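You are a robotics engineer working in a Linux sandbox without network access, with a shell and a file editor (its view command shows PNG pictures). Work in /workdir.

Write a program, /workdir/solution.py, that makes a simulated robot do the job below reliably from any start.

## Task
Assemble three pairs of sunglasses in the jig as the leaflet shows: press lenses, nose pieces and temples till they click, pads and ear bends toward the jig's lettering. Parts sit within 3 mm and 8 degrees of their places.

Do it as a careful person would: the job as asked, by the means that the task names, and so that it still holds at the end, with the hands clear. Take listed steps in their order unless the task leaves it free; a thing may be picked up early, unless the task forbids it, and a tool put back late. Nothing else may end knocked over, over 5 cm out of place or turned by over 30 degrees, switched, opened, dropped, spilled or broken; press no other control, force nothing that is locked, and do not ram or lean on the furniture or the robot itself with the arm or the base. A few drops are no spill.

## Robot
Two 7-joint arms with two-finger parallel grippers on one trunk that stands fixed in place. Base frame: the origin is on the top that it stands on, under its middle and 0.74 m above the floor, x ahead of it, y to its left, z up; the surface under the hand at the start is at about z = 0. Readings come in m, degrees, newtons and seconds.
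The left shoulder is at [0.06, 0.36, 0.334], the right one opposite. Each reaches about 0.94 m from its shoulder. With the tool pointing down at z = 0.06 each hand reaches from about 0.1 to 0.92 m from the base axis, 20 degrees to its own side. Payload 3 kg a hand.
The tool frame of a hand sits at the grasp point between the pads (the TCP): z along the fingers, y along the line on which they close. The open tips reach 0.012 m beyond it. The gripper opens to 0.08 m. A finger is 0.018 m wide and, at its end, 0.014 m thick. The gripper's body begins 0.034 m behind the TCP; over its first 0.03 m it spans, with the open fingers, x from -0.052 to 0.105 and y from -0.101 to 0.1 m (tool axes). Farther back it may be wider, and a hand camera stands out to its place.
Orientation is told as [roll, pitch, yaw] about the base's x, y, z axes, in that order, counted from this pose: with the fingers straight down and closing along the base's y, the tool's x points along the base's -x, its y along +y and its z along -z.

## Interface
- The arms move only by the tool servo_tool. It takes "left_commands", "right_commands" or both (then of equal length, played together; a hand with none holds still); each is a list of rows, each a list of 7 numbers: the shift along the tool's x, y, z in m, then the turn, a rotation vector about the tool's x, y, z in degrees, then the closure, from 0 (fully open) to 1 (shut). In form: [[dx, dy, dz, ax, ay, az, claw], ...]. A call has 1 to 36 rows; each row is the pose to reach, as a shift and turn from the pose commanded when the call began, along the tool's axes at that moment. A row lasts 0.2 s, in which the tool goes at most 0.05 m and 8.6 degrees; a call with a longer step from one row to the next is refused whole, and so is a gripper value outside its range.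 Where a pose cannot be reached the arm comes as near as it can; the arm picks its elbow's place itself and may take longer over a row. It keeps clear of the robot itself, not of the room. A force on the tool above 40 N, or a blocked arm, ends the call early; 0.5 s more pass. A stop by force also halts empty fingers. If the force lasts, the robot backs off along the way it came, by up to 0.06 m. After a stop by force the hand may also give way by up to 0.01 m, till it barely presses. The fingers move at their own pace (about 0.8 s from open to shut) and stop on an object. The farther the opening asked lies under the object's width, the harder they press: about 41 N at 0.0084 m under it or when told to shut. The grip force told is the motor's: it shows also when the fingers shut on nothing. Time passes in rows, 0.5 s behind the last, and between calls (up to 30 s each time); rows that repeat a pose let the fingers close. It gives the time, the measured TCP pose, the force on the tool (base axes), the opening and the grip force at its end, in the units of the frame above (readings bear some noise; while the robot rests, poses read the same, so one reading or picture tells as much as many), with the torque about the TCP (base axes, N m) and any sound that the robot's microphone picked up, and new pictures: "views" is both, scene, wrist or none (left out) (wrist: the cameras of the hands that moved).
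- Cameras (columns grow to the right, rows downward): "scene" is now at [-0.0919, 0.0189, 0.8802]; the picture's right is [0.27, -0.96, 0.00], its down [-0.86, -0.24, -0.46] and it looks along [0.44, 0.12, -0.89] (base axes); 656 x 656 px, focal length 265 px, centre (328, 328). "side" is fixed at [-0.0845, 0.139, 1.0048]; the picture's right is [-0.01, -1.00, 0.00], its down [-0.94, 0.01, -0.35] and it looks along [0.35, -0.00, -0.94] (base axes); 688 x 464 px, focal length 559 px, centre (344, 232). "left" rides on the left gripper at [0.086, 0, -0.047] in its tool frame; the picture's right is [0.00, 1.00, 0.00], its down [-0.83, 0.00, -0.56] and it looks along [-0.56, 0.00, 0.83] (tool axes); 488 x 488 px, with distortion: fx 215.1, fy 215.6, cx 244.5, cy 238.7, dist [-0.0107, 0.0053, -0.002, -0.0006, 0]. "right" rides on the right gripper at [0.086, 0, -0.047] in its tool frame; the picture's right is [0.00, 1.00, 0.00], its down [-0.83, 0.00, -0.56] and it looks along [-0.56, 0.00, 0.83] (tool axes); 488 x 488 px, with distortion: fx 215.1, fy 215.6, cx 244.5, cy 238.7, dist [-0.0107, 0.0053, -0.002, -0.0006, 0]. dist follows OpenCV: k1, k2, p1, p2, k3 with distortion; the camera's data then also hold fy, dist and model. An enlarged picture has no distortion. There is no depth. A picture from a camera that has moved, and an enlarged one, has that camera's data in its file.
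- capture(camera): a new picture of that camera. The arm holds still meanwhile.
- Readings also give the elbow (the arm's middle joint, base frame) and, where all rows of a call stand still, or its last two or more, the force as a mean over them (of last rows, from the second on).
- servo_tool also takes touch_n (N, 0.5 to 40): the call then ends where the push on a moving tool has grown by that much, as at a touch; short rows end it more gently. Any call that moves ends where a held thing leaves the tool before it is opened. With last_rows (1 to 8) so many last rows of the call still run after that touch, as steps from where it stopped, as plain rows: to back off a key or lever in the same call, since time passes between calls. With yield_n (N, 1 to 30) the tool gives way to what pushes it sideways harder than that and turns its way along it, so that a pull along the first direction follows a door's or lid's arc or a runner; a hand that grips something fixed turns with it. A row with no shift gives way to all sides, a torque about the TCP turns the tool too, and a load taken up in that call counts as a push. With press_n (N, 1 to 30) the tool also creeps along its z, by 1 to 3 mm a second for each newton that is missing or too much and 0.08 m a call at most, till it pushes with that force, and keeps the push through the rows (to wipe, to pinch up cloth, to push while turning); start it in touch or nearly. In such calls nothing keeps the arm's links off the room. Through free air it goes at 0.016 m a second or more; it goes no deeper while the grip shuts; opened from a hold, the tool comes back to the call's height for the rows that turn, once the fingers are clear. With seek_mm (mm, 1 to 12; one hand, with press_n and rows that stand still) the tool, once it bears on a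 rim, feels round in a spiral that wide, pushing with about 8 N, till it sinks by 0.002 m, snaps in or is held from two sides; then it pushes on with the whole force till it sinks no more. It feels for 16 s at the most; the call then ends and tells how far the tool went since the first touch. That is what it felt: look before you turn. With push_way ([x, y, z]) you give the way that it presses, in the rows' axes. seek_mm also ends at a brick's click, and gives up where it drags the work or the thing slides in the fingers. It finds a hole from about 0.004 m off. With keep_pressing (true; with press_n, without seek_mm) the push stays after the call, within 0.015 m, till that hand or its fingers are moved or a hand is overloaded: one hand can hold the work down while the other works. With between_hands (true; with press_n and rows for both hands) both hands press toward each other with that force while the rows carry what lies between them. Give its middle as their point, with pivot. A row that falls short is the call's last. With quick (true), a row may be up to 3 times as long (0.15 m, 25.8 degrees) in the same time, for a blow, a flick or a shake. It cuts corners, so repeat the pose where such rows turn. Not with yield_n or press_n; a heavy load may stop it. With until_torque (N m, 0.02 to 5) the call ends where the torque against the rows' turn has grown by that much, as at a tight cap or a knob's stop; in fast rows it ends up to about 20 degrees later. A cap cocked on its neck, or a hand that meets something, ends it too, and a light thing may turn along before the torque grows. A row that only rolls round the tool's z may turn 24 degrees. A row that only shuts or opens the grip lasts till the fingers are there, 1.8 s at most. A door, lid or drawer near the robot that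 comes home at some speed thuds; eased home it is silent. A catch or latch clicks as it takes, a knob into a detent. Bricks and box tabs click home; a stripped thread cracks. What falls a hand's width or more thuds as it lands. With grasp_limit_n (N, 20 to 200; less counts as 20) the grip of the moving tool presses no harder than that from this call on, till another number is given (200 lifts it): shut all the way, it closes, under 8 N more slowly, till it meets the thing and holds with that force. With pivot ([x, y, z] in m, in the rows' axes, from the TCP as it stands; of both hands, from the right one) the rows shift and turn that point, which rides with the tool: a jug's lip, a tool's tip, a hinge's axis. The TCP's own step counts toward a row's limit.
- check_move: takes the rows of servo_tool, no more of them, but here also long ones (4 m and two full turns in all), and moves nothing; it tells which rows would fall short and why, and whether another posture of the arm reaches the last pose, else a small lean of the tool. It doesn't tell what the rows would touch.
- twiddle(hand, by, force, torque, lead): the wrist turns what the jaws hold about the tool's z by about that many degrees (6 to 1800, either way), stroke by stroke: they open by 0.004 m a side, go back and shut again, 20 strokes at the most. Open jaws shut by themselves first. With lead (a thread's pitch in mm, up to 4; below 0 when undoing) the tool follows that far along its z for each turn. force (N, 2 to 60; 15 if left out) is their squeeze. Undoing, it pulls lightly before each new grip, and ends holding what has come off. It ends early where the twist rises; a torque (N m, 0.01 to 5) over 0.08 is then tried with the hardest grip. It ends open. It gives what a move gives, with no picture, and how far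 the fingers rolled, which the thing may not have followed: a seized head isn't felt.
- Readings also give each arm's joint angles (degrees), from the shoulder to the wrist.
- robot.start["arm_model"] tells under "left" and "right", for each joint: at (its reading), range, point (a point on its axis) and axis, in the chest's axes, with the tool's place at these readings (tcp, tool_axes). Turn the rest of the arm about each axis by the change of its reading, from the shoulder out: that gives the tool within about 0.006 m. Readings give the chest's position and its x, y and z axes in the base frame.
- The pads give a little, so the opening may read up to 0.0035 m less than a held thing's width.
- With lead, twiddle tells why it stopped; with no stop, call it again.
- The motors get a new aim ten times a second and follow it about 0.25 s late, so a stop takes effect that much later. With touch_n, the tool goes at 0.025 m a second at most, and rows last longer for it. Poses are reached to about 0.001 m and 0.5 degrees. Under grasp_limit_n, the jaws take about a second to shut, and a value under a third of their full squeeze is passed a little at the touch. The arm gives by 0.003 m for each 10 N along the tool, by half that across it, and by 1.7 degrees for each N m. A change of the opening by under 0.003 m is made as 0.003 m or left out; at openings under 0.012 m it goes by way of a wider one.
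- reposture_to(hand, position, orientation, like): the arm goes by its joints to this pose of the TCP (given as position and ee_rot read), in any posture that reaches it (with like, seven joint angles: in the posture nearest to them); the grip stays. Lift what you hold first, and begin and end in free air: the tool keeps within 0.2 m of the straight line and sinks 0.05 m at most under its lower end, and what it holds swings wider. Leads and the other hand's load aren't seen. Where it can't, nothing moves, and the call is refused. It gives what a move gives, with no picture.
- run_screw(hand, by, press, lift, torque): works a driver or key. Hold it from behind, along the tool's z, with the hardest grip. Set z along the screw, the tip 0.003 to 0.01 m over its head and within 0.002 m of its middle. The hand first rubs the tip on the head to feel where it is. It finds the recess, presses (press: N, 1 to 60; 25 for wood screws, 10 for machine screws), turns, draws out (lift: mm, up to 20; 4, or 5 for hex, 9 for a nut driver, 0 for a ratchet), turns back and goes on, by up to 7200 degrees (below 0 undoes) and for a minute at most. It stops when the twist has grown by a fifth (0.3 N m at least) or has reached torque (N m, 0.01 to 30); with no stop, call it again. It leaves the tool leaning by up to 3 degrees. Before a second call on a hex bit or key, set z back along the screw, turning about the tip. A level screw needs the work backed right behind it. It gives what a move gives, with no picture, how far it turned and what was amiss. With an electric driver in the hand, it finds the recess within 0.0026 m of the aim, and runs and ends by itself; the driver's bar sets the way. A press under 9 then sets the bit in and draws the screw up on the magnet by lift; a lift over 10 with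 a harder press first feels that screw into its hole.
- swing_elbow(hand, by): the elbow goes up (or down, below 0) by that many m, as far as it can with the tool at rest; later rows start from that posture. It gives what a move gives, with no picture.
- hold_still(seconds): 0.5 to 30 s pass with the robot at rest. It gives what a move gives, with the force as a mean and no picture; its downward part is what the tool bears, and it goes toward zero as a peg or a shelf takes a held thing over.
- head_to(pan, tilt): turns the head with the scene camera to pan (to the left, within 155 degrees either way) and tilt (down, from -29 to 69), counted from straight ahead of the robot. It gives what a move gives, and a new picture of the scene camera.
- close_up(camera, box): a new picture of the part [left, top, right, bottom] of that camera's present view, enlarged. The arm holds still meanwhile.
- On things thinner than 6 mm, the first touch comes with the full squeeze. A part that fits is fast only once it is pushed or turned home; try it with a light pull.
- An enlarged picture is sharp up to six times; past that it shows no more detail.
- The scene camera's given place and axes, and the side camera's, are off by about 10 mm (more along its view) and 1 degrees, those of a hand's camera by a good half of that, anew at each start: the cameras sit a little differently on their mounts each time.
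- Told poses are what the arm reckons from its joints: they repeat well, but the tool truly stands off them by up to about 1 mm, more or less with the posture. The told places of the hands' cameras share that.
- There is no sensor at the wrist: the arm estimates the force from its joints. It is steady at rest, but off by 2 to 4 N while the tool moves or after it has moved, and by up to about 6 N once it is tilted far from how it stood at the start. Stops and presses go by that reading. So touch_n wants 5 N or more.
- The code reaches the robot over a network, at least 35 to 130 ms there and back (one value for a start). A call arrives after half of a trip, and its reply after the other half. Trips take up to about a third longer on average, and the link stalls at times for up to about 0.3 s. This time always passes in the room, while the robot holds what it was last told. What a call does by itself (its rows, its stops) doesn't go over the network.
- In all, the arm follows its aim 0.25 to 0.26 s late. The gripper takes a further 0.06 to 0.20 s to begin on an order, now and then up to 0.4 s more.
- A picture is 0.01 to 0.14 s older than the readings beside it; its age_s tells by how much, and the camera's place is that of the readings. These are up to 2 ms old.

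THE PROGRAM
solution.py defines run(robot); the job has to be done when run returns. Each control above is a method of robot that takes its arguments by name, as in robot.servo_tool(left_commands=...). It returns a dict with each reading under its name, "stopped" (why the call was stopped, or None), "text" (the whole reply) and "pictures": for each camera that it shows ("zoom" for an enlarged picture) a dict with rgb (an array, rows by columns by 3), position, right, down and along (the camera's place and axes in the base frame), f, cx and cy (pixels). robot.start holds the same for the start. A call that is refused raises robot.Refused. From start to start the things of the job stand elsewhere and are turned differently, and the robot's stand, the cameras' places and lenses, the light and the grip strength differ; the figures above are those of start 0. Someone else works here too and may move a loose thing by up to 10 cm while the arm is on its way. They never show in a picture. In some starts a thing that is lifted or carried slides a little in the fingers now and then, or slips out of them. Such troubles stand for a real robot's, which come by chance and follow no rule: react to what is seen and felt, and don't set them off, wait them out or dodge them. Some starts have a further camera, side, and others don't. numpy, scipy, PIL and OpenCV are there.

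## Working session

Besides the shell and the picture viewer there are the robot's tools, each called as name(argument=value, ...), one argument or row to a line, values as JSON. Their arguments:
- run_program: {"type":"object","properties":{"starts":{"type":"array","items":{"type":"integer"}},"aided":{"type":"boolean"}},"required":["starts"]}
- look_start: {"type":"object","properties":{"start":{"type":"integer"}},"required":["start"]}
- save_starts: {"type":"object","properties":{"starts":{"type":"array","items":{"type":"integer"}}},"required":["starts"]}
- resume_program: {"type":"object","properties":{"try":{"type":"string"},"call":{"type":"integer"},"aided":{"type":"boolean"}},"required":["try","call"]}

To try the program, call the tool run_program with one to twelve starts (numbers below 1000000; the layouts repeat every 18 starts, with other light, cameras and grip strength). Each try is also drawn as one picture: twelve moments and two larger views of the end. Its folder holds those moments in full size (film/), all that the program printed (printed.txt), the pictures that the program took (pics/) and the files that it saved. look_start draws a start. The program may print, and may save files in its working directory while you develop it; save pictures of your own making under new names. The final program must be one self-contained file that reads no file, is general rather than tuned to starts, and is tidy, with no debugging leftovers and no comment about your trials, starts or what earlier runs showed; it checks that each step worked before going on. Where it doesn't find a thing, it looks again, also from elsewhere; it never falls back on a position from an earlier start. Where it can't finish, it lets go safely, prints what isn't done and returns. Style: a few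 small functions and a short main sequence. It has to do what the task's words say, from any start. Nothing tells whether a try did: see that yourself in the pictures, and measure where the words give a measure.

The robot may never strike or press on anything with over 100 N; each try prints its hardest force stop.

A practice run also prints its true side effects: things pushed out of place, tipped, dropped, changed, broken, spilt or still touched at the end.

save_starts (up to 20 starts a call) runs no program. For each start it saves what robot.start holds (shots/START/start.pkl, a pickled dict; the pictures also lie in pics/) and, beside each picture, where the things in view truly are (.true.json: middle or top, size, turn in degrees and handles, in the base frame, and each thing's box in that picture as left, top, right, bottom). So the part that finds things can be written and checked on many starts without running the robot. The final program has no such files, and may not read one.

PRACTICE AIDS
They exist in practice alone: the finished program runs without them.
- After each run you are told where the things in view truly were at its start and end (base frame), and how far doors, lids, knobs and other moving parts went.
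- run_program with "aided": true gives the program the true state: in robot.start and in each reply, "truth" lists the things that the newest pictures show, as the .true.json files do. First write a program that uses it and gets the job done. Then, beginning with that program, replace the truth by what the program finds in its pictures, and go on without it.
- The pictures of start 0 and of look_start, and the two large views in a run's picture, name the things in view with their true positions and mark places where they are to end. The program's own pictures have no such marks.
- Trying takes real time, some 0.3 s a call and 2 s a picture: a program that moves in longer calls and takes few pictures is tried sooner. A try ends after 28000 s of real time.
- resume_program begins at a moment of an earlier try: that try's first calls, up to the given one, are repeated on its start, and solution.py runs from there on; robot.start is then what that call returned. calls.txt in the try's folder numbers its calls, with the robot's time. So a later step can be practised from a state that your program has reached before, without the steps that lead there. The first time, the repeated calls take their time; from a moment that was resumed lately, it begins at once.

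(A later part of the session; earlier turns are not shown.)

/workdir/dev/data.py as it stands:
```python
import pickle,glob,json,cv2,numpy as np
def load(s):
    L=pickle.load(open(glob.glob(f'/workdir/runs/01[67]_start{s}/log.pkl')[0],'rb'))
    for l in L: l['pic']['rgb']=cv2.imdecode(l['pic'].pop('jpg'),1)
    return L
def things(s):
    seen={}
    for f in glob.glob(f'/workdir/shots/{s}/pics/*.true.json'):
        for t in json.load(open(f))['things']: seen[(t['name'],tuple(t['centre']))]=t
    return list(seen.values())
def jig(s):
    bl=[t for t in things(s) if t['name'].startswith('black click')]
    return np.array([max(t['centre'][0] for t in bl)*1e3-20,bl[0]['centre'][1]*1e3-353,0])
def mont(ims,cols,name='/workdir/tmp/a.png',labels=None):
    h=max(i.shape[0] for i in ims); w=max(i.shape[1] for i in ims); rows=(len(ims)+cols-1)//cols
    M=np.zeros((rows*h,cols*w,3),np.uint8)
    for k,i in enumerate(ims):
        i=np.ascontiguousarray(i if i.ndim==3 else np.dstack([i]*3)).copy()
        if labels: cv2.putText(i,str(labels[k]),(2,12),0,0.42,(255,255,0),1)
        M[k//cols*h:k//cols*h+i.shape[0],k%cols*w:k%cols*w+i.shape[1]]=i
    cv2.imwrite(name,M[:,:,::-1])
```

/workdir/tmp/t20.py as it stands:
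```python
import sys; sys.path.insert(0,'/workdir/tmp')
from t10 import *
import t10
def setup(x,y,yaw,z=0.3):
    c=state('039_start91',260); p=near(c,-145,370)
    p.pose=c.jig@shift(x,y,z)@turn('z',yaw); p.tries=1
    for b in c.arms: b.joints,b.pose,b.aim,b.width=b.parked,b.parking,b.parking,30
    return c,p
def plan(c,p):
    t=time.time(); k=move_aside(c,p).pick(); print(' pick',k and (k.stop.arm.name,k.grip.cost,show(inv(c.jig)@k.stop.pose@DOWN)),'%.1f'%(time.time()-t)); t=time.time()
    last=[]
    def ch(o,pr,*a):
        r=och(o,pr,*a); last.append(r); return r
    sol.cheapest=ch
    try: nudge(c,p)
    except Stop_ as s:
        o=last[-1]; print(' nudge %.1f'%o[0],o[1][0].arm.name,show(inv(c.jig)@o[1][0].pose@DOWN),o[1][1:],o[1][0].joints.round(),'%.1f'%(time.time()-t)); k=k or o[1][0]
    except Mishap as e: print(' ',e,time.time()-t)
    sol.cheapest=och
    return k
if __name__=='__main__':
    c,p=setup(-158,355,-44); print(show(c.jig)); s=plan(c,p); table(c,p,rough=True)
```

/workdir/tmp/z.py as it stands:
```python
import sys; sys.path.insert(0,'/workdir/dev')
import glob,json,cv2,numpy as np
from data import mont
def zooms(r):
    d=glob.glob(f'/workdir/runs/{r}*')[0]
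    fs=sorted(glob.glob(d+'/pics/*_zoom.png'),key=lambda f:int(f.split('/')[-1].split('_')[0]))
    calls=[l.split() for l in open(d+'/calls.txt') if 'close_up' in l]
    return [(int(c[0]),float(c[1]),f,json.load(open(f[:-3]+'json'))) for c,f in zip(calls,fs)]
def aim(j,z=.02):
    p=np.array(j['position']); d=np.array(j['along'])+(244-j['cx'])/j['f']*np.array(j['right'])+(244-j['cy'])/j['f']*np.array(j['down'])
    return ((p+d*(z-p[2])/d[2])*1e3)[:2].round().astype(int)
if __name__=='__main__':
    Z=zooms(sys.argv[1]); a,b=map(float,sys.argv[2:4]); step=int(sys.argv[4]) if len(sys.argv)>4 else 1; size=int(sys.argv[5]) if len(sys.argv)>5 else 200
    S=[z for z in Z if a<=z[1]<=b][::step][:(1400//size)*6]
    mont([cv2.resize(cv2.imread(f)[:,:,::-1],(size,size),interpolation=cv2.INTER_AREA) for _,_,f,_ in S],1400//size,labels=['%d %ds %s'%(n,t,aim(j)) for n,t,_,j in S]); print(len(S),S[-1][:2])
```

```bash
cd /workdir && sed -n 290,620p src/80_job.py
```

```text
    """The places of all that reaches above a height round a part, to be searched."""
    points = np.vstack([cell.room(arm, part).points for arm in cell.arms])
    return KDTree(points[(points[:, 2] > height) & (points[:, 2] < 200), :2])


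def site_costs(cell, part, middles):
    """How awkward some places would be for a part. Chance varies the retries.

    It is bad to be hard to reach, beyond the leaflet's foot, hemmed in, far off, or where it is now."""
    costs = (1, .5) @ np.sort([reach_estimate(arm, frame(middles) @ DOWN) for arm in cell.arms], 0)
    costs += np.maximum(0, apply(inv(cell.jig @ cell.leaflet), middles)[:, 0] + 20) / 30
    for height, wanted, weight in ((0, 60, 1.5), (10, 55, 4), (40, 150, 6)):
        costs += weight * np.maximum(0, 1 - ground_plan(cell, part, height).query(middles[:, :2])[0] / wanted)
    distances = norm(middles - part.middle(), axis=1)
    return costs + distances / 500 + 3 * (distances < 80) + rng.random(len(costs)) * max(0, part.tries - 1)


def move_aside(cell, part):
    """A move to a free place on the table, as upright as can be, with no more lean than lets the part settle."""
    kind, low, chosen = part.kind, ground_plan(cell, part, 0), []
    leans = np.array([0, *np.outer((10, 20, 30, 40, 55), (-1, 1)).flat])
    grid = product(range(-245, 240, 40), range(-380, 500, 40), yaws(45))
    spots = cell.jig @ [shift(x, y) @ yaw for x, y, yaw in grid]
    for rest in kind.rests:
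        lying = rest @ shift(*-kind.shape.middle)
        x, y, z = apply(lying, kind.cloud).T
        steadiness = max(0, np.degrees(np.arctan(min(np.ptp(x), np.ptp(y)) / 2 / (z.mean() - z.min()))) - 5)
        goals = spots @ shift(z=-z.min()) @ lying
        goals = goals[low.query(apply(goals, kind.cloud[::15])[..., :2], distance_upper_bound=30)[0].min(1) > 28]
        costs = site_costs(cell, part, apply(goals, kind.shape.middle)[:, 0]) + angle(rest[:3, 2], UP) / 6
        chosen += [(goals[k], np.where(abs(leans) > steadiness, np.inf, costs[k])) for k in np.argsort(costs)[:48]]
    goals, costs = map(np.array, zip(*chosen))
    return Move(cell, part, goals, turns('y', leans), costs.T, True)


def set_aside(cell, part):
    """Moves a part to a free place from where it is easy to take. Temples that wall it in have to make way."""
    move = move_aside(cell, part)
    pick = move.pick()
    if (part.eludes() or not pick) and nudge(cell, part):
        part.misses = 0
    elif pick:
        take(cell, part, pick)
        let_go(cell.arm, deliver(move, 8))
    else:
        walls = [(norm(other.middle() - part.middle()), other) for other in loose(cell) if other.stands()]
        distance, temple = min(walls, key=first, default=(np.inf, None))
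        if part.stands() or part.tries < 3 or distance > 170:
            raise Mishap(f'a {part.kind.name} cannot be moved from where it lies')
        set_aside(cell, temple)


def fingertips(cell, point, tilts):
    """Yields (cost, arm, pose) for the ways to bring shut fingertips down on a point."""
    leaning = np.array([turn('y', tilt) @ DOWN @ shift(5.5 * np.sign(tilt), 0, -12) for tilt in tilts])
    poses = frame(point, level(cell.arm.aim @ DOWN, 0)[:3, :3]) @ np.vstack(np.array(yaws(30))[:, None] @ leaning)
    for arm in cell.arms:
        costs = angle(-poses[:, :3, 2], UP) / 8 + norm(twist(inv(arm.pose) @ poses)[:, 3:], axis=1) / 100
        costs += cell.switch_cost(arm) + reach_estimate(arm, poses)
        yield from ((cost, arm, pose) for cost, pose in zip(costs, poses) if cost < np.inf)


def touch(cell, part, spot):
    """Brings the shut fingertips down on a part at a spot. Returns their stop, and how much too high they touch."""
    room = cache(lambda arm: cell.room(arm, part))
    ways = fingertips(cell, spot + UP * part.kind.cloud[:, 2].max(), range(-30, 31, 15))
    offer = cheapest([(cost, (arm, ABOVE @ pose)) for cost, arm, pose in ways],
                     lambda arm, pose: room(arm).approach(pose, hand_boxes(0, 0), arm.joints))
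    if not offer:
        raise Mishap(f'a {part.kind.name} cannot be pressed where it lies')
    stop = offer[1]
    stop.arm.jaws(0)
    cell.go(stop)
    stop.arm.snapped = False
    return stop, stop.arm.lower(shift(z=-7) @ stop.pose) - 2


def press_home(cell, part, goal):
    """Presses on a part that lies at its goal. Tells whether it clicked."""
    stop, gap = touch(cell, part, place(goal))
    part.presses += gap < 3.7
    if gap > 3.7 or not stop.arm.press():
        stop.arm.failures.append(stop.pose)
    stop.arm.rise(stop.hover[2, 3])
    return stop.arm.snapped


def coax(cell, part, goal):
    """Leads a lens that lies askew on its rim to its goal, under a light push. Tells whether it clicked on the way."""
    pose = min(part.pose @ part.kind.twins, key=lambda pose: norm(twist(inv(goal) @ pose)))
    stop, _ = touch(cell, part, place(pose) - 2 * UP)
    stop.arm.glide(shift(z=-2) @ stop.arm.aim, 1)
    stop.arm.glide(level(goal, 0) @ inv(level(pose, 0)) @ stop.arm.aim, .7)
    stop.arm.rise(stop.hover[2, 3])
    return stop.arm.snapped


def could_be_gripped(cell, part, pose):
    rooms = [cell.room(arm, part) for arm in cell.arms]
    return any(approach_with(room, pose @ grip.pose, part.kind, grip, room.arm.joints)
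               for room, grip in product(rooms, part.kind.grips) if reach_estimate(room.arm, pose @ grip.pose) < np.inf)


def strokes(cell, part):
    """Yields (cost, start, way, dip) for fingertips that shove a part where it is free to go, or drag its top.

    A front should end where it can be gripped."""
    cloud, others = part.cloud(), [(other.kind.shape, other.pose) for other in cell.parts if other is not part]
    heights, low = relief([(STATION, cell.jig), *cell.blockers(part), *others]), cloud[:, 2].min()
    ways = np.vstack([oval(0, 0, 0, length, length, count=18) for length in (20, 40, 65)])
    for way, cost in zip(ways, site_costs(cell, part, part.middle() + ways) + 4 * (norm(ways, axis=1) < 30)):
        gaps = heights(cloud + np.linspace(0, way, 25)[:, None]).min(1)
        if gaps[0] - gaps.min() > max(1, part.tries / 2 - 1):
            continue
        cost += 10 * (part.kind in FRONT.values() and not could_be_gripped(cell, part, frame(.85 * way) @ part.pose))
        for height in np.linspace(low + 1, cloud[:, 2].max() - 2.5, 4):
            rear = min(cloud[cloud[:, 2] > height + 1.5], key=way.dot)
            aside = abs(np.cross(unit(way), rear - part.middle())[2])
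            start = np.r_[rear[:2], height] - 17 * unit(way) + rng.uniform(-7, 7) * np.cross(UP, unit(way))
            yield cost + aside / 10 + (height - low) / 15, start, way + 5 * unit(way), 0
        for lead in (0, part.kind.shape.radius):
            top = cloud[np.argmin(norm(cloud - part.middle() - lead * unit(way), axis=1) / 4 - cloud[:, 2])]
            yield cost + 6 + lead / 50, np.r_[top[:2], cloud[norm(cloud - top, axis=1) < 20, 2].max() + 1], way, 4


def nudge(cell, part):
    """Shoves or drags a part that cannot be gripped where it lies. Tells whether there was a way to."""
    room, hand = cache(cell.room), hand_boxes(0, 0)
    others = room(cell.arm, part).points
    others = others[norm(others - part.middle(), axis=1) < 300]

    def price(arm, pose, way, dip):
        poses = frame(np.linspace(0, way, 8)) @ shift(z=-dip / 2) @ pose
        if clearance(poses, hand[5:], others, 1).min() > .5 and clearance(poses, hand[:5], others, 1).min() > .5:
            offer = room(arm).approach(pose, hand, arm.joints)
            return offer and room(arm, part).approach(poses[-1], hand, arm.joints) and (offer[0], (offer[1], way, dip))

    offer = cheapest([(cost + more, (arm, pose, *stroke)) for cost, start, *stroke in strokes(cell, part)
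                      for more, arm, pose in fingertips(cell, start, range(-45, 46, 15))], price)
    if not offer:
        return False
    (arm, pose, hover, _), way, dip = offer[1]
    arm.jaws(0)
    cell.go(offer[1][0])
    arm.failures.append(pose)
    if arm.lower(shift(z=-dip) @ pose) < 2 + dip:
        arm.glide(frame(way) @ shift(z=-dip / 4) @ arm.aim, 3, touch_n=10)
        part.pose = frame(.85 * place(arm.pose - pose) * (1, 1, 0)) @ part.pose
    arm.rise(hover[2, 3])
    return True


# ---------------------------------------------------------------- the job

def seat_pose(cell, seat):
    return cell.jig @ shift(*seat.place)


def loose(cell, kind=None):
    return [part for part in cell.parts if kind in (part.kind, None) and not part.seat]


def in_the_way(cell, part, goal, margin=5):
    """The loose parts that lie on a part, or within a margin of where it is to go. A front would wall small ones in."""
    here, there = KDTree(part.cloud()[:, :2]), KDTree(apply(goal, part.kind.cloud)[:, :2])

    def hinders(other):
        points = other.cloud()
        gaps, nearest = here.query(points[:, :2])
        covers = (gaps < 1.5).any() and np.median((points[:, 2] - part.cloud()[nearest, 2])[gaps < 1.5]) > 0
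        walled = part.kind in FRONT.values() and other.kind not in FRONT.values()
        return there.query(points[:, :2])[0].min() < margin + 15 * walled or covers and not part.stands()

    return [other for other in loose(cell) if other is not part and not other.stands() and hinders(other)]


def misfit(part, goal):
    """How far any point of a part is from where it would be at a pose."""
    return min(norm(apply(part.pose @ twin, part.kind.cloud) - apply(goal, part.kind.cloud), axis=1).max()
               for twin in part.kind.twins)


def lies_at(part, goal):
    """Tells whether a part lies on its seat. Nothing but its placing sets which way a nose piece points."""
    return misfit(part, goal) < 3.5 and (part.kind is not NOSE or abs(twist(inv(goal) @ part.pose)[5]) < 4.5)


def lies_askew(part, goal):
    return part.kind in LENS.values() and 1.5 < misfit(part, goal) < 12


def measure(cell, part):
    if not part.stands() and not cell.inspect(part):
        raise Gone(part, 'is no longer where it was')


def make_fast(cell, part, seat, clicked=False):
    """Checks a front in its nest, or presses another part until it clicks.

    A nose piece that will not may be upside down. A lens that gives no further may have clicked unheard."""
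    goal, is_lens = seat_pose(cell, seat), part.kind in LENS.values()
    if not (clicked or is_lens and press_home(cell, part, goal)):
        measure(cell, part)
        if not lies_at(part, goal):
            raise Mishap(f'a {part.kind.name} does not lie on its seat')
        if is_lens and part.presses > 6:
            print(f'Not sure: a {part.kind.name} lies on its seat and gives no further, but no click was heard.')
        elif part.kind not in FRONT.values() and not any(press_home(cell, part, goal) for _ in range(2)):
            part.pose = part.pose @ NOSE.flips[part.kind is NOSE]
            raise Mishap(f'a {part.kind.name} did not click')
    part.pose, part.seat = goal, seat


def insert(cell, part, seat, move, pick):
    """Carries a part to its seat and makes it fast."""
    take(cell, part, pick)
    if part.may_be_flipped():
        check_side(cell)
    stop, arm = deliver(move, part.kind.gap), cell.arm
    if part.stands() and not arm.press():
        arm.rise(stop.hover[2, 3])
        raise Mishap(f'a {part.kind.name} did not click')
    let_go(arm, stop)
    if arm.snapped and part.kind not in FRONT.values():
        part.pose, part.seat = seat_pose(cell, seat), seat
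    else:
        make_fast(cell, part, seat)


def work_on(cell, seat):
    """Fills a seat, or does what has to be done before it can be filled."""
    if all(part.is_doubtful() for part in loose(cell, seat.kind)):
        cell.search()
    if not loose(cell, seat.kind):
        raise Mishap(f'a {seat.kind.name} was not found')
    goal = seat_pose(cell, seat)
    part = min(loose(cell, seat.kind),
               key=lambda part: (misfit(part, goal) > 10, part.tries // 2, len(in_the_way(cell, part, goal))))
    part.tries += 1
    hindrances = in_the_way(cell, part, goal)
    if not hindrances:
        measure(cell, part)
        if part.tries % 3 and part.tries > 3 * part.may_be_flipped() and lies_askew(part, goal):
            return make_fast(cell, part, seat, coax(cell, part, goal))
        if part.tries % 2 and lies_at(part, goal):
            return make_fast(cell, part, seat)
        move = Move(cell, part, goal[None], turns('x', part.kind.leans))
        if not part.eludes() and (pick := move.pick()):
            return insert(cell, part, seat, move, pick)
        hindrances = (in_the_way(cell, part, part.pose, 15), in_the_way(cell, part, goal, 30), [])[part.tries % 3]
    if hindrances:
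        part = min(hindrances, key=lambda other: other.tries)
        part.tries += 1
        measure(cell, part)
    set_aside(cell, part)


def free_hand(cell, at_once):
    """Lays the held part in a free place, or as a last resort straight down."""
    arm = cell.arm
    if at_once:
        stop = Stop(arm, arm.pose, arm.pose, arm.joints)
        arm.lower(shift(z=-arm.held.cloud()[:, 2].min()) @ arm.pose)
    else:
        stop = deliver(move_aside(cell, arm.held), 8)
    let_go(arm, stop)


def recover(cell, mishap):
    """Frees the hand after a mishap, and looks for a part that has gone."""
    for attempt in range(8):
        try:
            cell.arm.rise(cell.arm.pose[2, 3] + 20)
            if cell.arm.held:
                free_hand(cell, attempt > 2)
            break
        except Mishap as further:
            mishap = further
    if isinstance(mishap, Gone):
        cell.parts.remove(mishap.part)
        with suppress(Mishap):
            cell.search(mishap.part.middle())


def check_fronts(cell):
    """A front counts as loose again if its edges do not show in its nest, or show better beside it."""
    for front in cell.seated_fronts():
        kind, pictures = front.kind, cell.views(front)
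        poses = [fit(kind.shape, front.pose, pictures, spread, kind.grain)
                 for spread in ((1, 1, 1, .5, .5, .5, 0), (2.5, 2, 1.5, 2, 2, 2, 0))]
        marks = [np.mean([support(kind.shape, pose, picture, kind.grain) for picture in pictures]) for pose in poses]
        best = np.argmax(np.multiply(marks, (1.1, 1)))
        if marks[best] < .25 or misfit(front, poses[best]) > 5.5:
            print(f'Trying again: a {kind.name} has left its nest.')
            front.seat, front.pose = None, poses[best]


def open_steps(cell):
    """The seats that are still to be filled, by the leaflet's steps."""
    filled = [part.seat for part in cell.parts]
    return list(filter(None, ([seat for seat in seats if seat not in filled] for seats in STEPS)))


def assemble(cell):
    """Fills the seats step by step, in each step those first that nothing is in the way of.

    The fronts are checked after each step, and when a seat gives trouble."""
    tries = Counter()

    def trouble(seat):
        goal = seat_pose(cell, seat)
        return tries[seat] // 3 + min([len(in_the_way(cell, part, goal)) for part in loose(cell, seat.kind)], default=9)

    while steps := open_steps(cell):
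        seat = min(steps[0], key=trouble)
        tries[seat] += 1 if loose(cell, seat.kind) else 10
        if tries[seat] > 42:
            raise Mishap(f'gave up on a {seat.kind.name}')
        try:
            if tries[seat] % 6:
                work_on(cell, seat)
            if tries[seat] % 6 == 0 or len(open_steps(cell)) < len(steps):
                check_fronts(cell)
        except Mishap as mishap:
            print(f'Trying again: {mishap}.')
            recover(cell, mishap)


def run(robot):
    cell = Cell(robot)
    try:
```

```bash
cd /workdir && cat src/40_parts.py
```

```text
# ---------------------------------------------------------------- the parts and their grips

Grip = namedtuple('Grip', 'pose opening width cost rough', defaults=[False])
Seat = namedtuple('Seat', 'kind colour place')
TILTS = range(-40, 41, 10)


def tip_drop(tilt):
    """How far the rounded fingertips reach below the middle of the pads when the hand leans."""
    sine, cosine = np.sin(np.radians(abs(tilt))), np.cos(np.radians(tilt))
    return max(x * sine + z * cosine for x, z in ((5.5, 9), (7.9, 7.6), (8.8, 5.7)))


def grips(tips, opening, width, cost=0, tilts=TILTS):
    """Grips that close along the y of a frame, with the fingertips just down to its origin."""
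    return [Grip(tips @ shift(z=tip_drop(tilt)) @ turn('y', tilt) @ turn('z', flip) @ DOWN @ shift(z=-3),
                 opening, width, cost + abs(tilt) / 40) for tilt in tilts for flip in (0, 180)]


def yaws(step, stop=360, rest=np.eye(4)):
    return list(turns('z', range(0, stop, step)) @ rest)


def tilted(attitudes, tilts, asides):
    """Four groups of attitudes that are tilted, toward the four sides."""
    return [[turn('yz', tilt, way + aside) @ turn('z', -way - aside) @ attitude
             for tilt, aside, attitude in product(tilts, asides, attitudes)] for way in range(0, 360, 90)]


@dataclass(eq=False)
class Kind:
    """A sort of part."""
    name: str
    count: int
    shape: Shape
    tint: tuple
    attitudes: list                 # groups of ways in which it may lie
    grips: list
    twins: tuple = (np.eye(4),)     # turns that leave it the same
    flips: tuple = (np.eye(4),)     # turns that only leave it looking the same
    rests: tuple = (np.eye(4),)     # how it can be laid down
    leans: tuple = (0,)             # how far from level it may come to its seat
    grain: float = .45              # mm a pixel for fitting
    sure: float = .27               # the merit from which a sighting counts
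    force: float = 22               # of the grip
    slack: float = 3                # how far above a grip the fingers may stop
    leeway: float = 2.5             # how far the jaws may close on it as it settles between them
    gap: float = 3.5                # how far above its seat it may touch

    def __post_init__(self):
        self.cloud = self.shape.cloud(2)
        self.hull = self.cloud[ConvexHull(self.cloud).vertices]
        self.box = np.array([[self.cloud.min(0), self.cloud.max(0)]])


class Part:
    def __init__(self, kind, pose, merit):
        self.kind, self.pose, self.merit, self.seat, self.tries = kind, pose, merit, None, 0
        self.may_have_tumbled, self.was_held, self.presses, self.misses = True, False, 0, 0

    def middle(self):
        return apply(self.pose, self.kind.shape.middle)[0]

    def cloud(self):
        return apply(self.pose, self.kind.cloud)

    def stands(self):
        return np.ptp(self.cloud()[:, 2]) > 125

    def is_flat(self):
        """Tells whether this is a lens on the bare table, which the fingertips easily ride over."""
        return self.cloud()[:, 2].max() < 6.5

    def eludes(self):
        return self.is_flat() and self.misses > 1

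    def is_doubtful(self):
        """A part that has defied several tries to grip it may be a mistaken sighting."""
        return not self.seat and not self.was_held and self.tries % 5 == 4

    def may_be_flipped(self):
        return self.may_have_tumbled and self.kind in LENS.values()

    def rough_grips(self):
        """Grips across the part as it lies, or across its upper portion. They serve to move it but may let it turn."""
        found, cloud, skew = [], self.cloud(), 6 if self.is_flat() else 13
        for yaw, share in product(yaws(10, 180), (0, .6)):
            points = apply(inv(yaw), cloud[cloud[:, 2] >= np.quantile(cloud[:, 2], share)])
            sides = [points[np.abs(points[:, 1] - end(points[:, 1])) < .7] for end in (np.min, np.max)]
            a, b = (side.mean(0) for side in sides)
            if (np.abs(b - a) < (skew, 60, 5)).all() and np.ptp(np.vstack(sides)[:, 0]) < 45:
                for depth in (.3, 1, 3):
                    aside = rng.uniform(-4, 4) * (self.tries > 2)
                    tips = inv(self.pose) @ yaw @ shift(*(a + b) / 2) @ shift(aside, 0, -abs(b[2] - a[2]) / 2 - depth)
                    found += grips(tips, b[1] - a[1] + 9, b[1] - a[1], 4 + 9 * share + abs(b[0] - a[0]) / 8 - depth / 4,
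                                   (-54, -46, -35, -24, -12, 0, 12, 24, 35, 46, 54))
        return [grip._replace(rough=True) for grip in found]


def front_kind(colour, tint):
    lens = LENSES[colour]
    bridge = 23.2 if colour == 'black' else 27.5
    choices = grips(shift(z=1.2), 52, bridge) + grips(shift(z=2.8), 52, bridge, 1.5)
    for side in (-1, 1):
        choices += grips(shift(0, 33 * side, 1.5) @ turn('z', 90), 2 * lens[0] + 18, 2 * lens[0] + 7, 2.5)
        choices += grips(shift(8, 67 * side, 6) @ turn('z', 90), 24, 12, 3.5)
        inner, outer = (oval(0, 33 * side, 1.2, *lens, offset, 12) for offset in (-1.3, 4))
        for a, b in zip(inner, outer):
            if abs(a[0]) > 1:
                heading = np.degrees(np.arctan2(a[0] - b[0], b[1] - a[1]))
                choices += grips(frame((a + b) / 2) @ turn('z', heading), 15, 5, 4, range(-40, 41, 20))
    choices += [Grip(shift(z=6.4) @ turn('x', 180) @ pose, opening, width, cost + 4 * (width < 20), width < 20)
                for pose, opening, width, cost, _ in choices]
    rests = [np.eye(4), turn('yx', 11, 180)]
    return Kind(f'{colour} front', 1, front_shape(lens), tint, [yaws(5, rest=rest) for rest in rests], choices,
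                rests=rests, leeway=6, gap=2.5)


def lens_kind(colour, name, tint):
    half_x, half_y, _ = LENSES[colour]
    choices = grips(shift(z=-.5), 2 * half_y + 12, 2 * half_y - 1, 2)
    for aside, height, cost in ((0, -.5, 0), (0, .6, 3), (-4, .3, 4), (4, .3, 4)):
        choices += grips(shift(0, aside, height) @ turn('z', 90), 2 * half_x + 12, 2 * half_x - 1, cost)
    flat, flips = yaws(180 if half_x == half_y else 30, 180), [np.eye(4), shift(z=2) @ turn('x', 180)]
    attitudes = [flat, *tilted(flat, (30, 55), (-30, 0, 30)), yaws(10, rest=turn('y', 85))]
    return Kind(f'{name} lens', 2, lens_shape(LENSES[colour]), tint, attitudes, choices,
                twins=yaws(20 if half_x == half_y else 180), flips=flips, rests=flips, leans=(0, -6, 6),
                sure=.3, slack=1.5, gap=7)


def nose_kind():
    choices, flips = [], [np.eye(4), turn('x', 180)]
    for side in (-1, 1):
        across = turn('z', -17.6 * side) @ shift(-8, -4.05 * side)
        choices += grips(across @ shift(z=-2.8), 30, 19) + grips(across, 26, 19, 1.5)
    sideways = turn('zx', -17.6, 90)
    attitudes = [yaws(15), yaws(15, rest=sideways) + yaws(20, rest=turn('y', -90)), *tilted(yaws(15), [30], [0])]
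    return Kind('nose piece', 3, nose_shape(), ((.1, .03, -.02), (.5, .06, .06)), attitudes, choices,
                flips=flips, rests=[*flips, *sideways @ flips], grain=.23, sure=.24)


def temple_kind(colour, tint):
    choices = [grip for x, z, cost in ((-4, 94, 0), (-8, 101, .5), (-12.5, 107, 1))
               for grip in grips(shift(x, 0, z), 22, 4.5, cost, range(-50, 51, 10))]
    places = (80, 6.2, 4), (62, 6.9, 4.5), (44, 8, 5), (28, 9.3, 6), (16, 9.6, 7)
    for roll, (z, width, cost) in product(range(0, 360, 90), places):
        across, height = (width, 4.5) if roll % 180 else (4.5, width)
        choices += grips(shift(z=z) @ turn('yz', 90, roll) @ shift(z=.8 - height / 2), 20, across, cost)
    attitudes = [yaws(4, rest=turn('yzx', 12, roll, 90)) for roll in range(0, 360, 45)]
    return Kind(f'{colour} temple', 2, temple_shape(), tint, attitudes, choices,
                rests=[*turns('x', (90, -90)), *turns('y', (-60, 60))], sure=.2, force=200, gap=4)


FRONT = {'cream': front_kind('cream', ((-.08, .08, -.16), (.4, .1, .1))),
         'red': front_kind('red', ((-1.1, 1.05, -.08), (.5, .35, .2))),
         'black': front_kind('black', ((-1.6, .1, -.1), (.5, .2, .2)))}
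TEMPLE = {'cream': temple_kind('cream', ((-.25, .12, -.2), (.4, .08, .09))),
          'red': temple_kind('red', ((-1.2, .95, -.22), (.5, .35, .22))),
          'black': temple_kind('black', ((-1.55, .2, -.25), (.5, .18, .25)))}
LENS = {'cream': lens_kind('cream', 'blue', ((-.8, -.25, .7), (.45, .3, .35))),
        'red': lens_kind('red', 'brown', ((-1.15, .5, -.55), (.45, .2, .28))),
        'black': lens_kind('black', 'green', ((-1, -.45, -.4), (.45, .25, .25)))}
NOSE = nose_kind()
KINDS = [*FRONT.values(), *LENS.values(), NOSE, *TEMPLE.values()]
STEPS = [[Seat(FRONT[c], c, (row, 0, 13)) for c, row in ROWS.items()],
         [Seat(LENS[c], c, (row, y, 15.6)) for c, row in ROWS.items() for y in (-33, 33)],
         [Seat(NOSE, c, (row + 8, 0, 23.8)) for c, row in ROWS.items()],
         [Seat(TEMPLE[c], c, (row + 8, y, 25.4)) for c, row in ROWS.items() for y in (-66.5, 66.5)]]


def merit(kind, pose, pictures):
    """From 0 to 1, how well the pictures show a part of this kind at a pose."""
    marks = []
    for picture in pictures:
        colours = skin_colours(kind.shape, pose, picture)
        suits = likeness(colours, picture.grey, kind.tint).sum() / max(len(colours), 10)
        marks.append(support(kind.shape, pose, picture, max(kind.grain, .35)) * suits ** .5)
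    return np.prod(marks) ** (1 / len(marks))


def sightings(kind, pictures, point, reach, count, guesses=()):
    """The likeliest parts of a kind within reach of a point, the best first."""
    shape, seeds, found = kind.shape, [(pose, pictures) for pose in guesses], []
    for picture, attitudes in product(pictures, kind.attitudes):
        rough = matches(shape, kind.tint, attitudes, picture, np.r_[point[:2], 14], reach, 4 * kind.grain)
        views = sorted(pictures, key=lambda other: other is not picture)
        seeds += [(pose, views) for pose in rough[:count + 6] if picture.shows(apply(pose, shape.middle))[0]][:count]
    for (pose, views), tilt in product(seeds, (1.5, 15)):
        if likeness(skin_colours(shape, pose, views[0]), views[0].grey, kind.tint).sum() > 10:
            pose = fit(shape, pose, views, (2, 2, 2, tilt, tilt, 8, 7), max(kind.grain, .35))
            way_up = guesses[0][:3, 2] + .6 * UP if guesses else UP
            pose = max(pose @ kind.flips, key=lambda flipped: flipped[:3, 2] @ way_up)
            lies_flat = np.abs(pose[2, :3]).max() > .998
            found.append(Part(kind, pose, merit(kind, pose, pictures) * (1 if lies_flat else .92)))
    return sorted(found, key=lambda part: -part.merit)
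```

```bash
cd /workdir && python tmp/z.py 051_start137 1850 2400 2 && cat tmp/t32.py && cat dev/tools.py && cat tmp/dry.py | head -60
```

```text
21 (1116, 2399.5)
import sys; sys.path.insert(0,'/workdir/tmp')
from t20 import *
def go1(r,n,x,y,yaw):
    c=state(r,n); p=next(q for q in c.parts if q.kind is LENS['cream'] and not q.seat)
    p.pose=c.jig@shift(x,y,.3)@turn('z',yaw)@turn('x',2); c.settle(p); p.tries=1
    for b in c.arms: b.joints,b.pose,b.aim,b.width=b.parked,b.parking,b.parking,30
    print(r,x,y,yaw,show(inv(c.jig)@p.pose),'buries',c.buries(p),'flat',p.is_flat())
    seat=next(s for s in STEPS[1] if s.kind is p.kind and s.place[1]>0)
    k=Move(c,p,seat_pose(c,seat)[None],turns('x',p.kind.leans)).pick(); print(' direct',k and (k.stop.arm.name,k.grip.cost,show(inv(c.jig)@k.stop.pose@DOWN)))
    plan(c,p)
for a in [(-204,-134,51),(-222,-141,102),(133,134,8),(150,150,154),(153,153,138),(168,164,97),(160,0,30),(150,-200,120)]: go1('046_start116',1010,*a)
for a in [(-165,-220,134),(-175,-113,61)]: go1('046_start118',650,*a)
import sys; sys.path.insert(0,'/workdir/dev')
import pickle,time,glob,numpy as np,cv2
import sol; from sol import *
import data; from data import mont
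np.set_printoptions(suppress=True,linewidth=170,precision=2)
def told(p): 
    u,_,vt=np.linalg.svd(np.array([p['right'],p['down'],p['along']]).T); return frame(np.array(p['position'])*1e3,u@vt)
def pic(l,e=np.eye(4)):
    p=l['pic']; return Picture(p['rgb'],told(p)@e,p['f'],np.array([p['cx'],p['cy']])-.5)
def draw(P,items,sc=1,count=1500):
    im=cv2.resize(P.image,None,fx=sc,fy=sc,interpolation=cv2.INTER_CUBIC if sc>=1 else cv2.INTER_AREA)
    for it in items:
        shape,pose=it[:2]; col=it[2] if len(it)>2 else (0,255,255)
        pts,_=seen_outline(shape,pose,P,count); q=np.round((P.project(apply(pose,pts))+.5)*sc-.5).astype(int)
        im[q[:,1],q[:,0]]=col
    return im
def show(T): return '%s %s'%(place(T).round(1),Rotation.from_matrix(T[:3,:3]).as_euler('xyz',degrees=True).round(1))
def stations(s,D=None):
    M=pickle.load(open('/workdir/tmp/M.pkl','rb')); D=D or data.load(s); out=[]
    for dy in(-330,-110,110,330):
        ls=[l for l in D if l['tag']==f'tile{dy}']
        if ls:
            P=stitch([pic(l,M[s,ls[0]['hand']][0]) for l in ls]); P.tool=ls[0]['T']; out.append(P)
    return out
def ortho(P,x0,x1,y0,y1,z,res,o=(0,0),step=20):
    gx=np.arange(x1,x0,-res)-res/2; gy=np.arange(y1,y0,-res)-res/2
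    X=np.stack([*np.meshgrid(gx+o[0],gy+o[1],indexing='ij'),np.full((len(gx),len(gy)),z)],-1)
    im=cv2.remap(P.image,P.project(X).astype(np.float32),None,cv2.INTER_LINEAR); ov=im.copy()
    if not step: return im
    for x in range(int(np.ceil(x0/step))*step,int(x1)+1,step): t=int((x1-x)/res); cv2.line(ov,(0,t),(9999,t),(0,255,255)); cv2.putText(im,str(x),(0,t-1),0,.35,(255,255,255))
    for y in range(int(np.ceil(y0/step))*step,int(y1)+1,step): t=int((y1-y)/res); cv2.line(ov,(t,0),(t,9999),(0,255,255)); cv2.putText(im,str(y),(t+1,10),0,.35,(255,255,255))
    return cv2.addWeighted(im,.8,ov,.2,0)
def stitch(tiles):
    """One picture from enlarged parts of the same view."""
    focal = tiles[0].focal
    boxes = [(-.5 - tile.centre, np.array(tile.image.shape[1::-1]) - .5 - tile.centre) for tile in tiles]
    corners = np.array([np.array(pair) * focal / tile.focal for pair, tile in zip(boxes, tiles)])
    centre, size = -corners[:, 0].min(0) - .5, np.ptp(corners, axis=(0, 1)).round().astype(int)
    image = np.zeros((size[1], size[0], 3), np.uint8)
    for tile in tiles:
        scale = focal / tile.focal
        mapping = np.c_[np.eye(2) * scale, centre - tile.centre * scale]
        cv2.warpAffine(tile.image, mapping, tuple(size), image, borderMode=cv2.BORDER_TRANSPARENT)
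    return Picture(image, tiles[0].camera, focal, centre, tiles[0].grey, tiles[0].blockers)



# ---- replay of logged runs
class _Rob:
    def __init__(s,start): s.start=start
def rundir(r): return glob.glob(f'/workdir/runs/{r}*')[0] if '/' not in r else r
def state(r,n=None):
    d=rundir(r); ns=sorted(int(f.split('/')[-1][:-4]) for f in glob.glob(d+'/s/*.pkl')); n=max(k for k in ns if n is None or k<=n)
    S=pickle.load(open(f'{d}/s/{n}.pkl','rb')); c=Cell(_Rob(pickle.load(open(d+'/start.pkl','rb')))); c.leaflet=S.get('leaflet',shift(160)); c.set_jig(S['jig'])
    c.arm=next((a for a in c.arms if a.name==S['arm']),None)
    for a,(a.mount,a.grey,a.claw,a.aim,a.joints) in zip(c.arms,S['arms']): a.pose=a.aim
    for name,pose,m,seat,tries in S['parts']:
        p=Part(KIND[name],pose,m); p.tries=tries; c.parts.append(p)
        p.seat=seat and next(s for step in STEPS for s in step if s.kind is p.kind and (s.colour,s.place[1])==(seat[0],seat[1][1]))
    return c
KIND={k.name:k for k in KINDS}
def lpic(r,i):
    D=pickle.load(open(f'{rundir(r)}/p/{i}.pkl','rb')); bl=[]
    for t,T in D['blockers']: s=Shape.__new__(Shape); s.triangles=t; bl.append((s,T))
    P=Picture(np.ascontiguousarray(cv2.imdecode(D['png'],1)[:,:,::-1]),D['camera'],D['focal'],D['centre'],D['grey'],bl); P.tool=D['tool']; P.hand=D['hand']; P.truth=D['truth']; P.id=i; return P
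def stream(f):
    out=[]
    try:
        with open(f,'rb') as h:
            while True: out.append(pickle.load(h))
    except (EOFError,FileNotFoundError): return out
def annotated(r,i,sc=1):
    P=lpic(r,i); d=rundir(r); items=[]
    for name,ids,g,T,a in stream(d+'/fits.pkl'):
        if i in ids and (name in KIND or name=='JIG'): items.append((KIND[name].shape if name in KIND else JIG,T))
    S=[(KIND[name].shape,f[0][1]) for name,ids,f in stream(d+'/sight.pkl') if i in ids and f and f[0][0]>.1]
    if any(i in ids for _,ids,_ in stream(d+'/sight.pkl')): items=S
    return draw(P,items,sc,300)
import sys; sys.path.insert(0,'/workdir/dev'); sys.path.insert(0,'/workdir/tmp')
from tools import *
from why import first_state
R={}
for d in sorted(glob.glob('runs/02[45]_*')+glob.glob('runs/030_*')):
    if glob.glob(d+'/s/*.pkl'): R[int(d.split('start')[1])%18]=d.split('/')[1]
out=[]
def go(c,stop):
    if c.arm and stop.arm is not c.arm: c.arm.joints,c.arm.pose,c.arm.aim=c.arm.parked,c.arm.parking,c.arm.parking
    c.arm=stop.arm
    if not find_route(c.room(stop.arm),stop.joints): out.append('NOROUTE'); stop.arm.failures.append(stop.pose); raise Mishap('no way')
    a=stop.arm; a.joints,a.pose,a.aim=stop.joints,stop.hover,stop.hover
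    if a.held: a.held.pose=a.pose@inv(a.grip.pose)
Cell.go=go; Cell.park=lambda c,a:None; Cell.search=lambda *a:None
def jaws(a,w,**k): a.width=w
Arm.jaws=jaws; Arm.rise=lambda *a:None
def lower(a,g): a.pose=a.aim=g; return 0
Arm.lower=lower
def glide(a,g,*b,**k): a.pose=a.aim=g; out.append('NUDGE')
Arm.glide=glide; Arm.press=lambda a:True
sol.measure=lambda *a:None
def take(c,p,k):
    c.go(k.stop); a=c.arm; a.held,a.grip,a.width=p,k.grip,k.grip.width; p.pose=a.pose@inv(k.grip.pose)
    out.append('%s%s%.1f'%(a.name[0].upper(),'r' if k.grip.rough else '',k.grip.cost))
sol.take=take
def set_on(c,way,gap):
    c.go(way.stop); c.arm.held.pose=way.goal; c.arm.snapped=True
    if gap==8: 
        p=c.arm.held; out.append('aside:%s->%s'%(p.kind.name,p.middle().round().astype(int)[:2]))
        p.pose=min(p.kind.rests,key=lambda r:angle(r[2,:3],p.pose[2,:3])) if False else p.pose
    return way.stop
sol.set_on=set_on
def let_go(a,stop): a.held=None
sol.let_go=let_go
def hand_over(c,second):
    g,t=meeting(c,second); p=c.arm.held; c.go(g); c.arm.held=None; c.arm.joints=c.arm.parked; c.arm=t.arm; a=t.arm
    a.held,a.grip,a.width,a.joints,a.pose=p,second,second.width,t.joints,t.pose; out.append('RELAY')
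sol.hand_over=hand_over
def make_fast(c,p,seat): p.pose,p.seat=seat_pose(c,seat),seat
sol.make_fast=make_fast
_w=sol.work_on
def work_on(c,seat):
    if out.count('NUDGE')+sum(o[0]=='[' for o in out)>5: raise KeyboardInterrupt
    t=time.time(); out.append('| '+seat.kind.name.replace(' ','_'))
    try: _w(c,seat)
    finally:
        if time.time()-t>8: out.append('(%.0fs)'%(time.time()-t))
sol.work_on=work_on
sol.print=lambda s: out.append('['+s[14:60]+']')
def dry(c,steps=STEPS):
    out.clear(); T0=time.time()
    for p in c.parts:
        p.may_have_tumbled=False
        if not p.stands() and not p.seat: gap=c.heights(p.cloud()).min(); p.pose=shift(z=-max(gap,-15)*(gap<2.5))@p.pose
    try:
        sol.check_fronts=lambda c:None; miss=c.missing(); sol.STEPS=[[s for s in seats if s.kind not in miss] for seats in steps]; assemble(c)
    except (Mishap,KeyboardInterrupt) as m: out.append('STOPPED '+str(m))
    import re
    return '%.0fs '%(time.time()-T0)+re.sub(r'\| \w+ [LR][012]\.\d (?=\||$)','',' '.join(out)+' ')
if __name__=='__main__':
```

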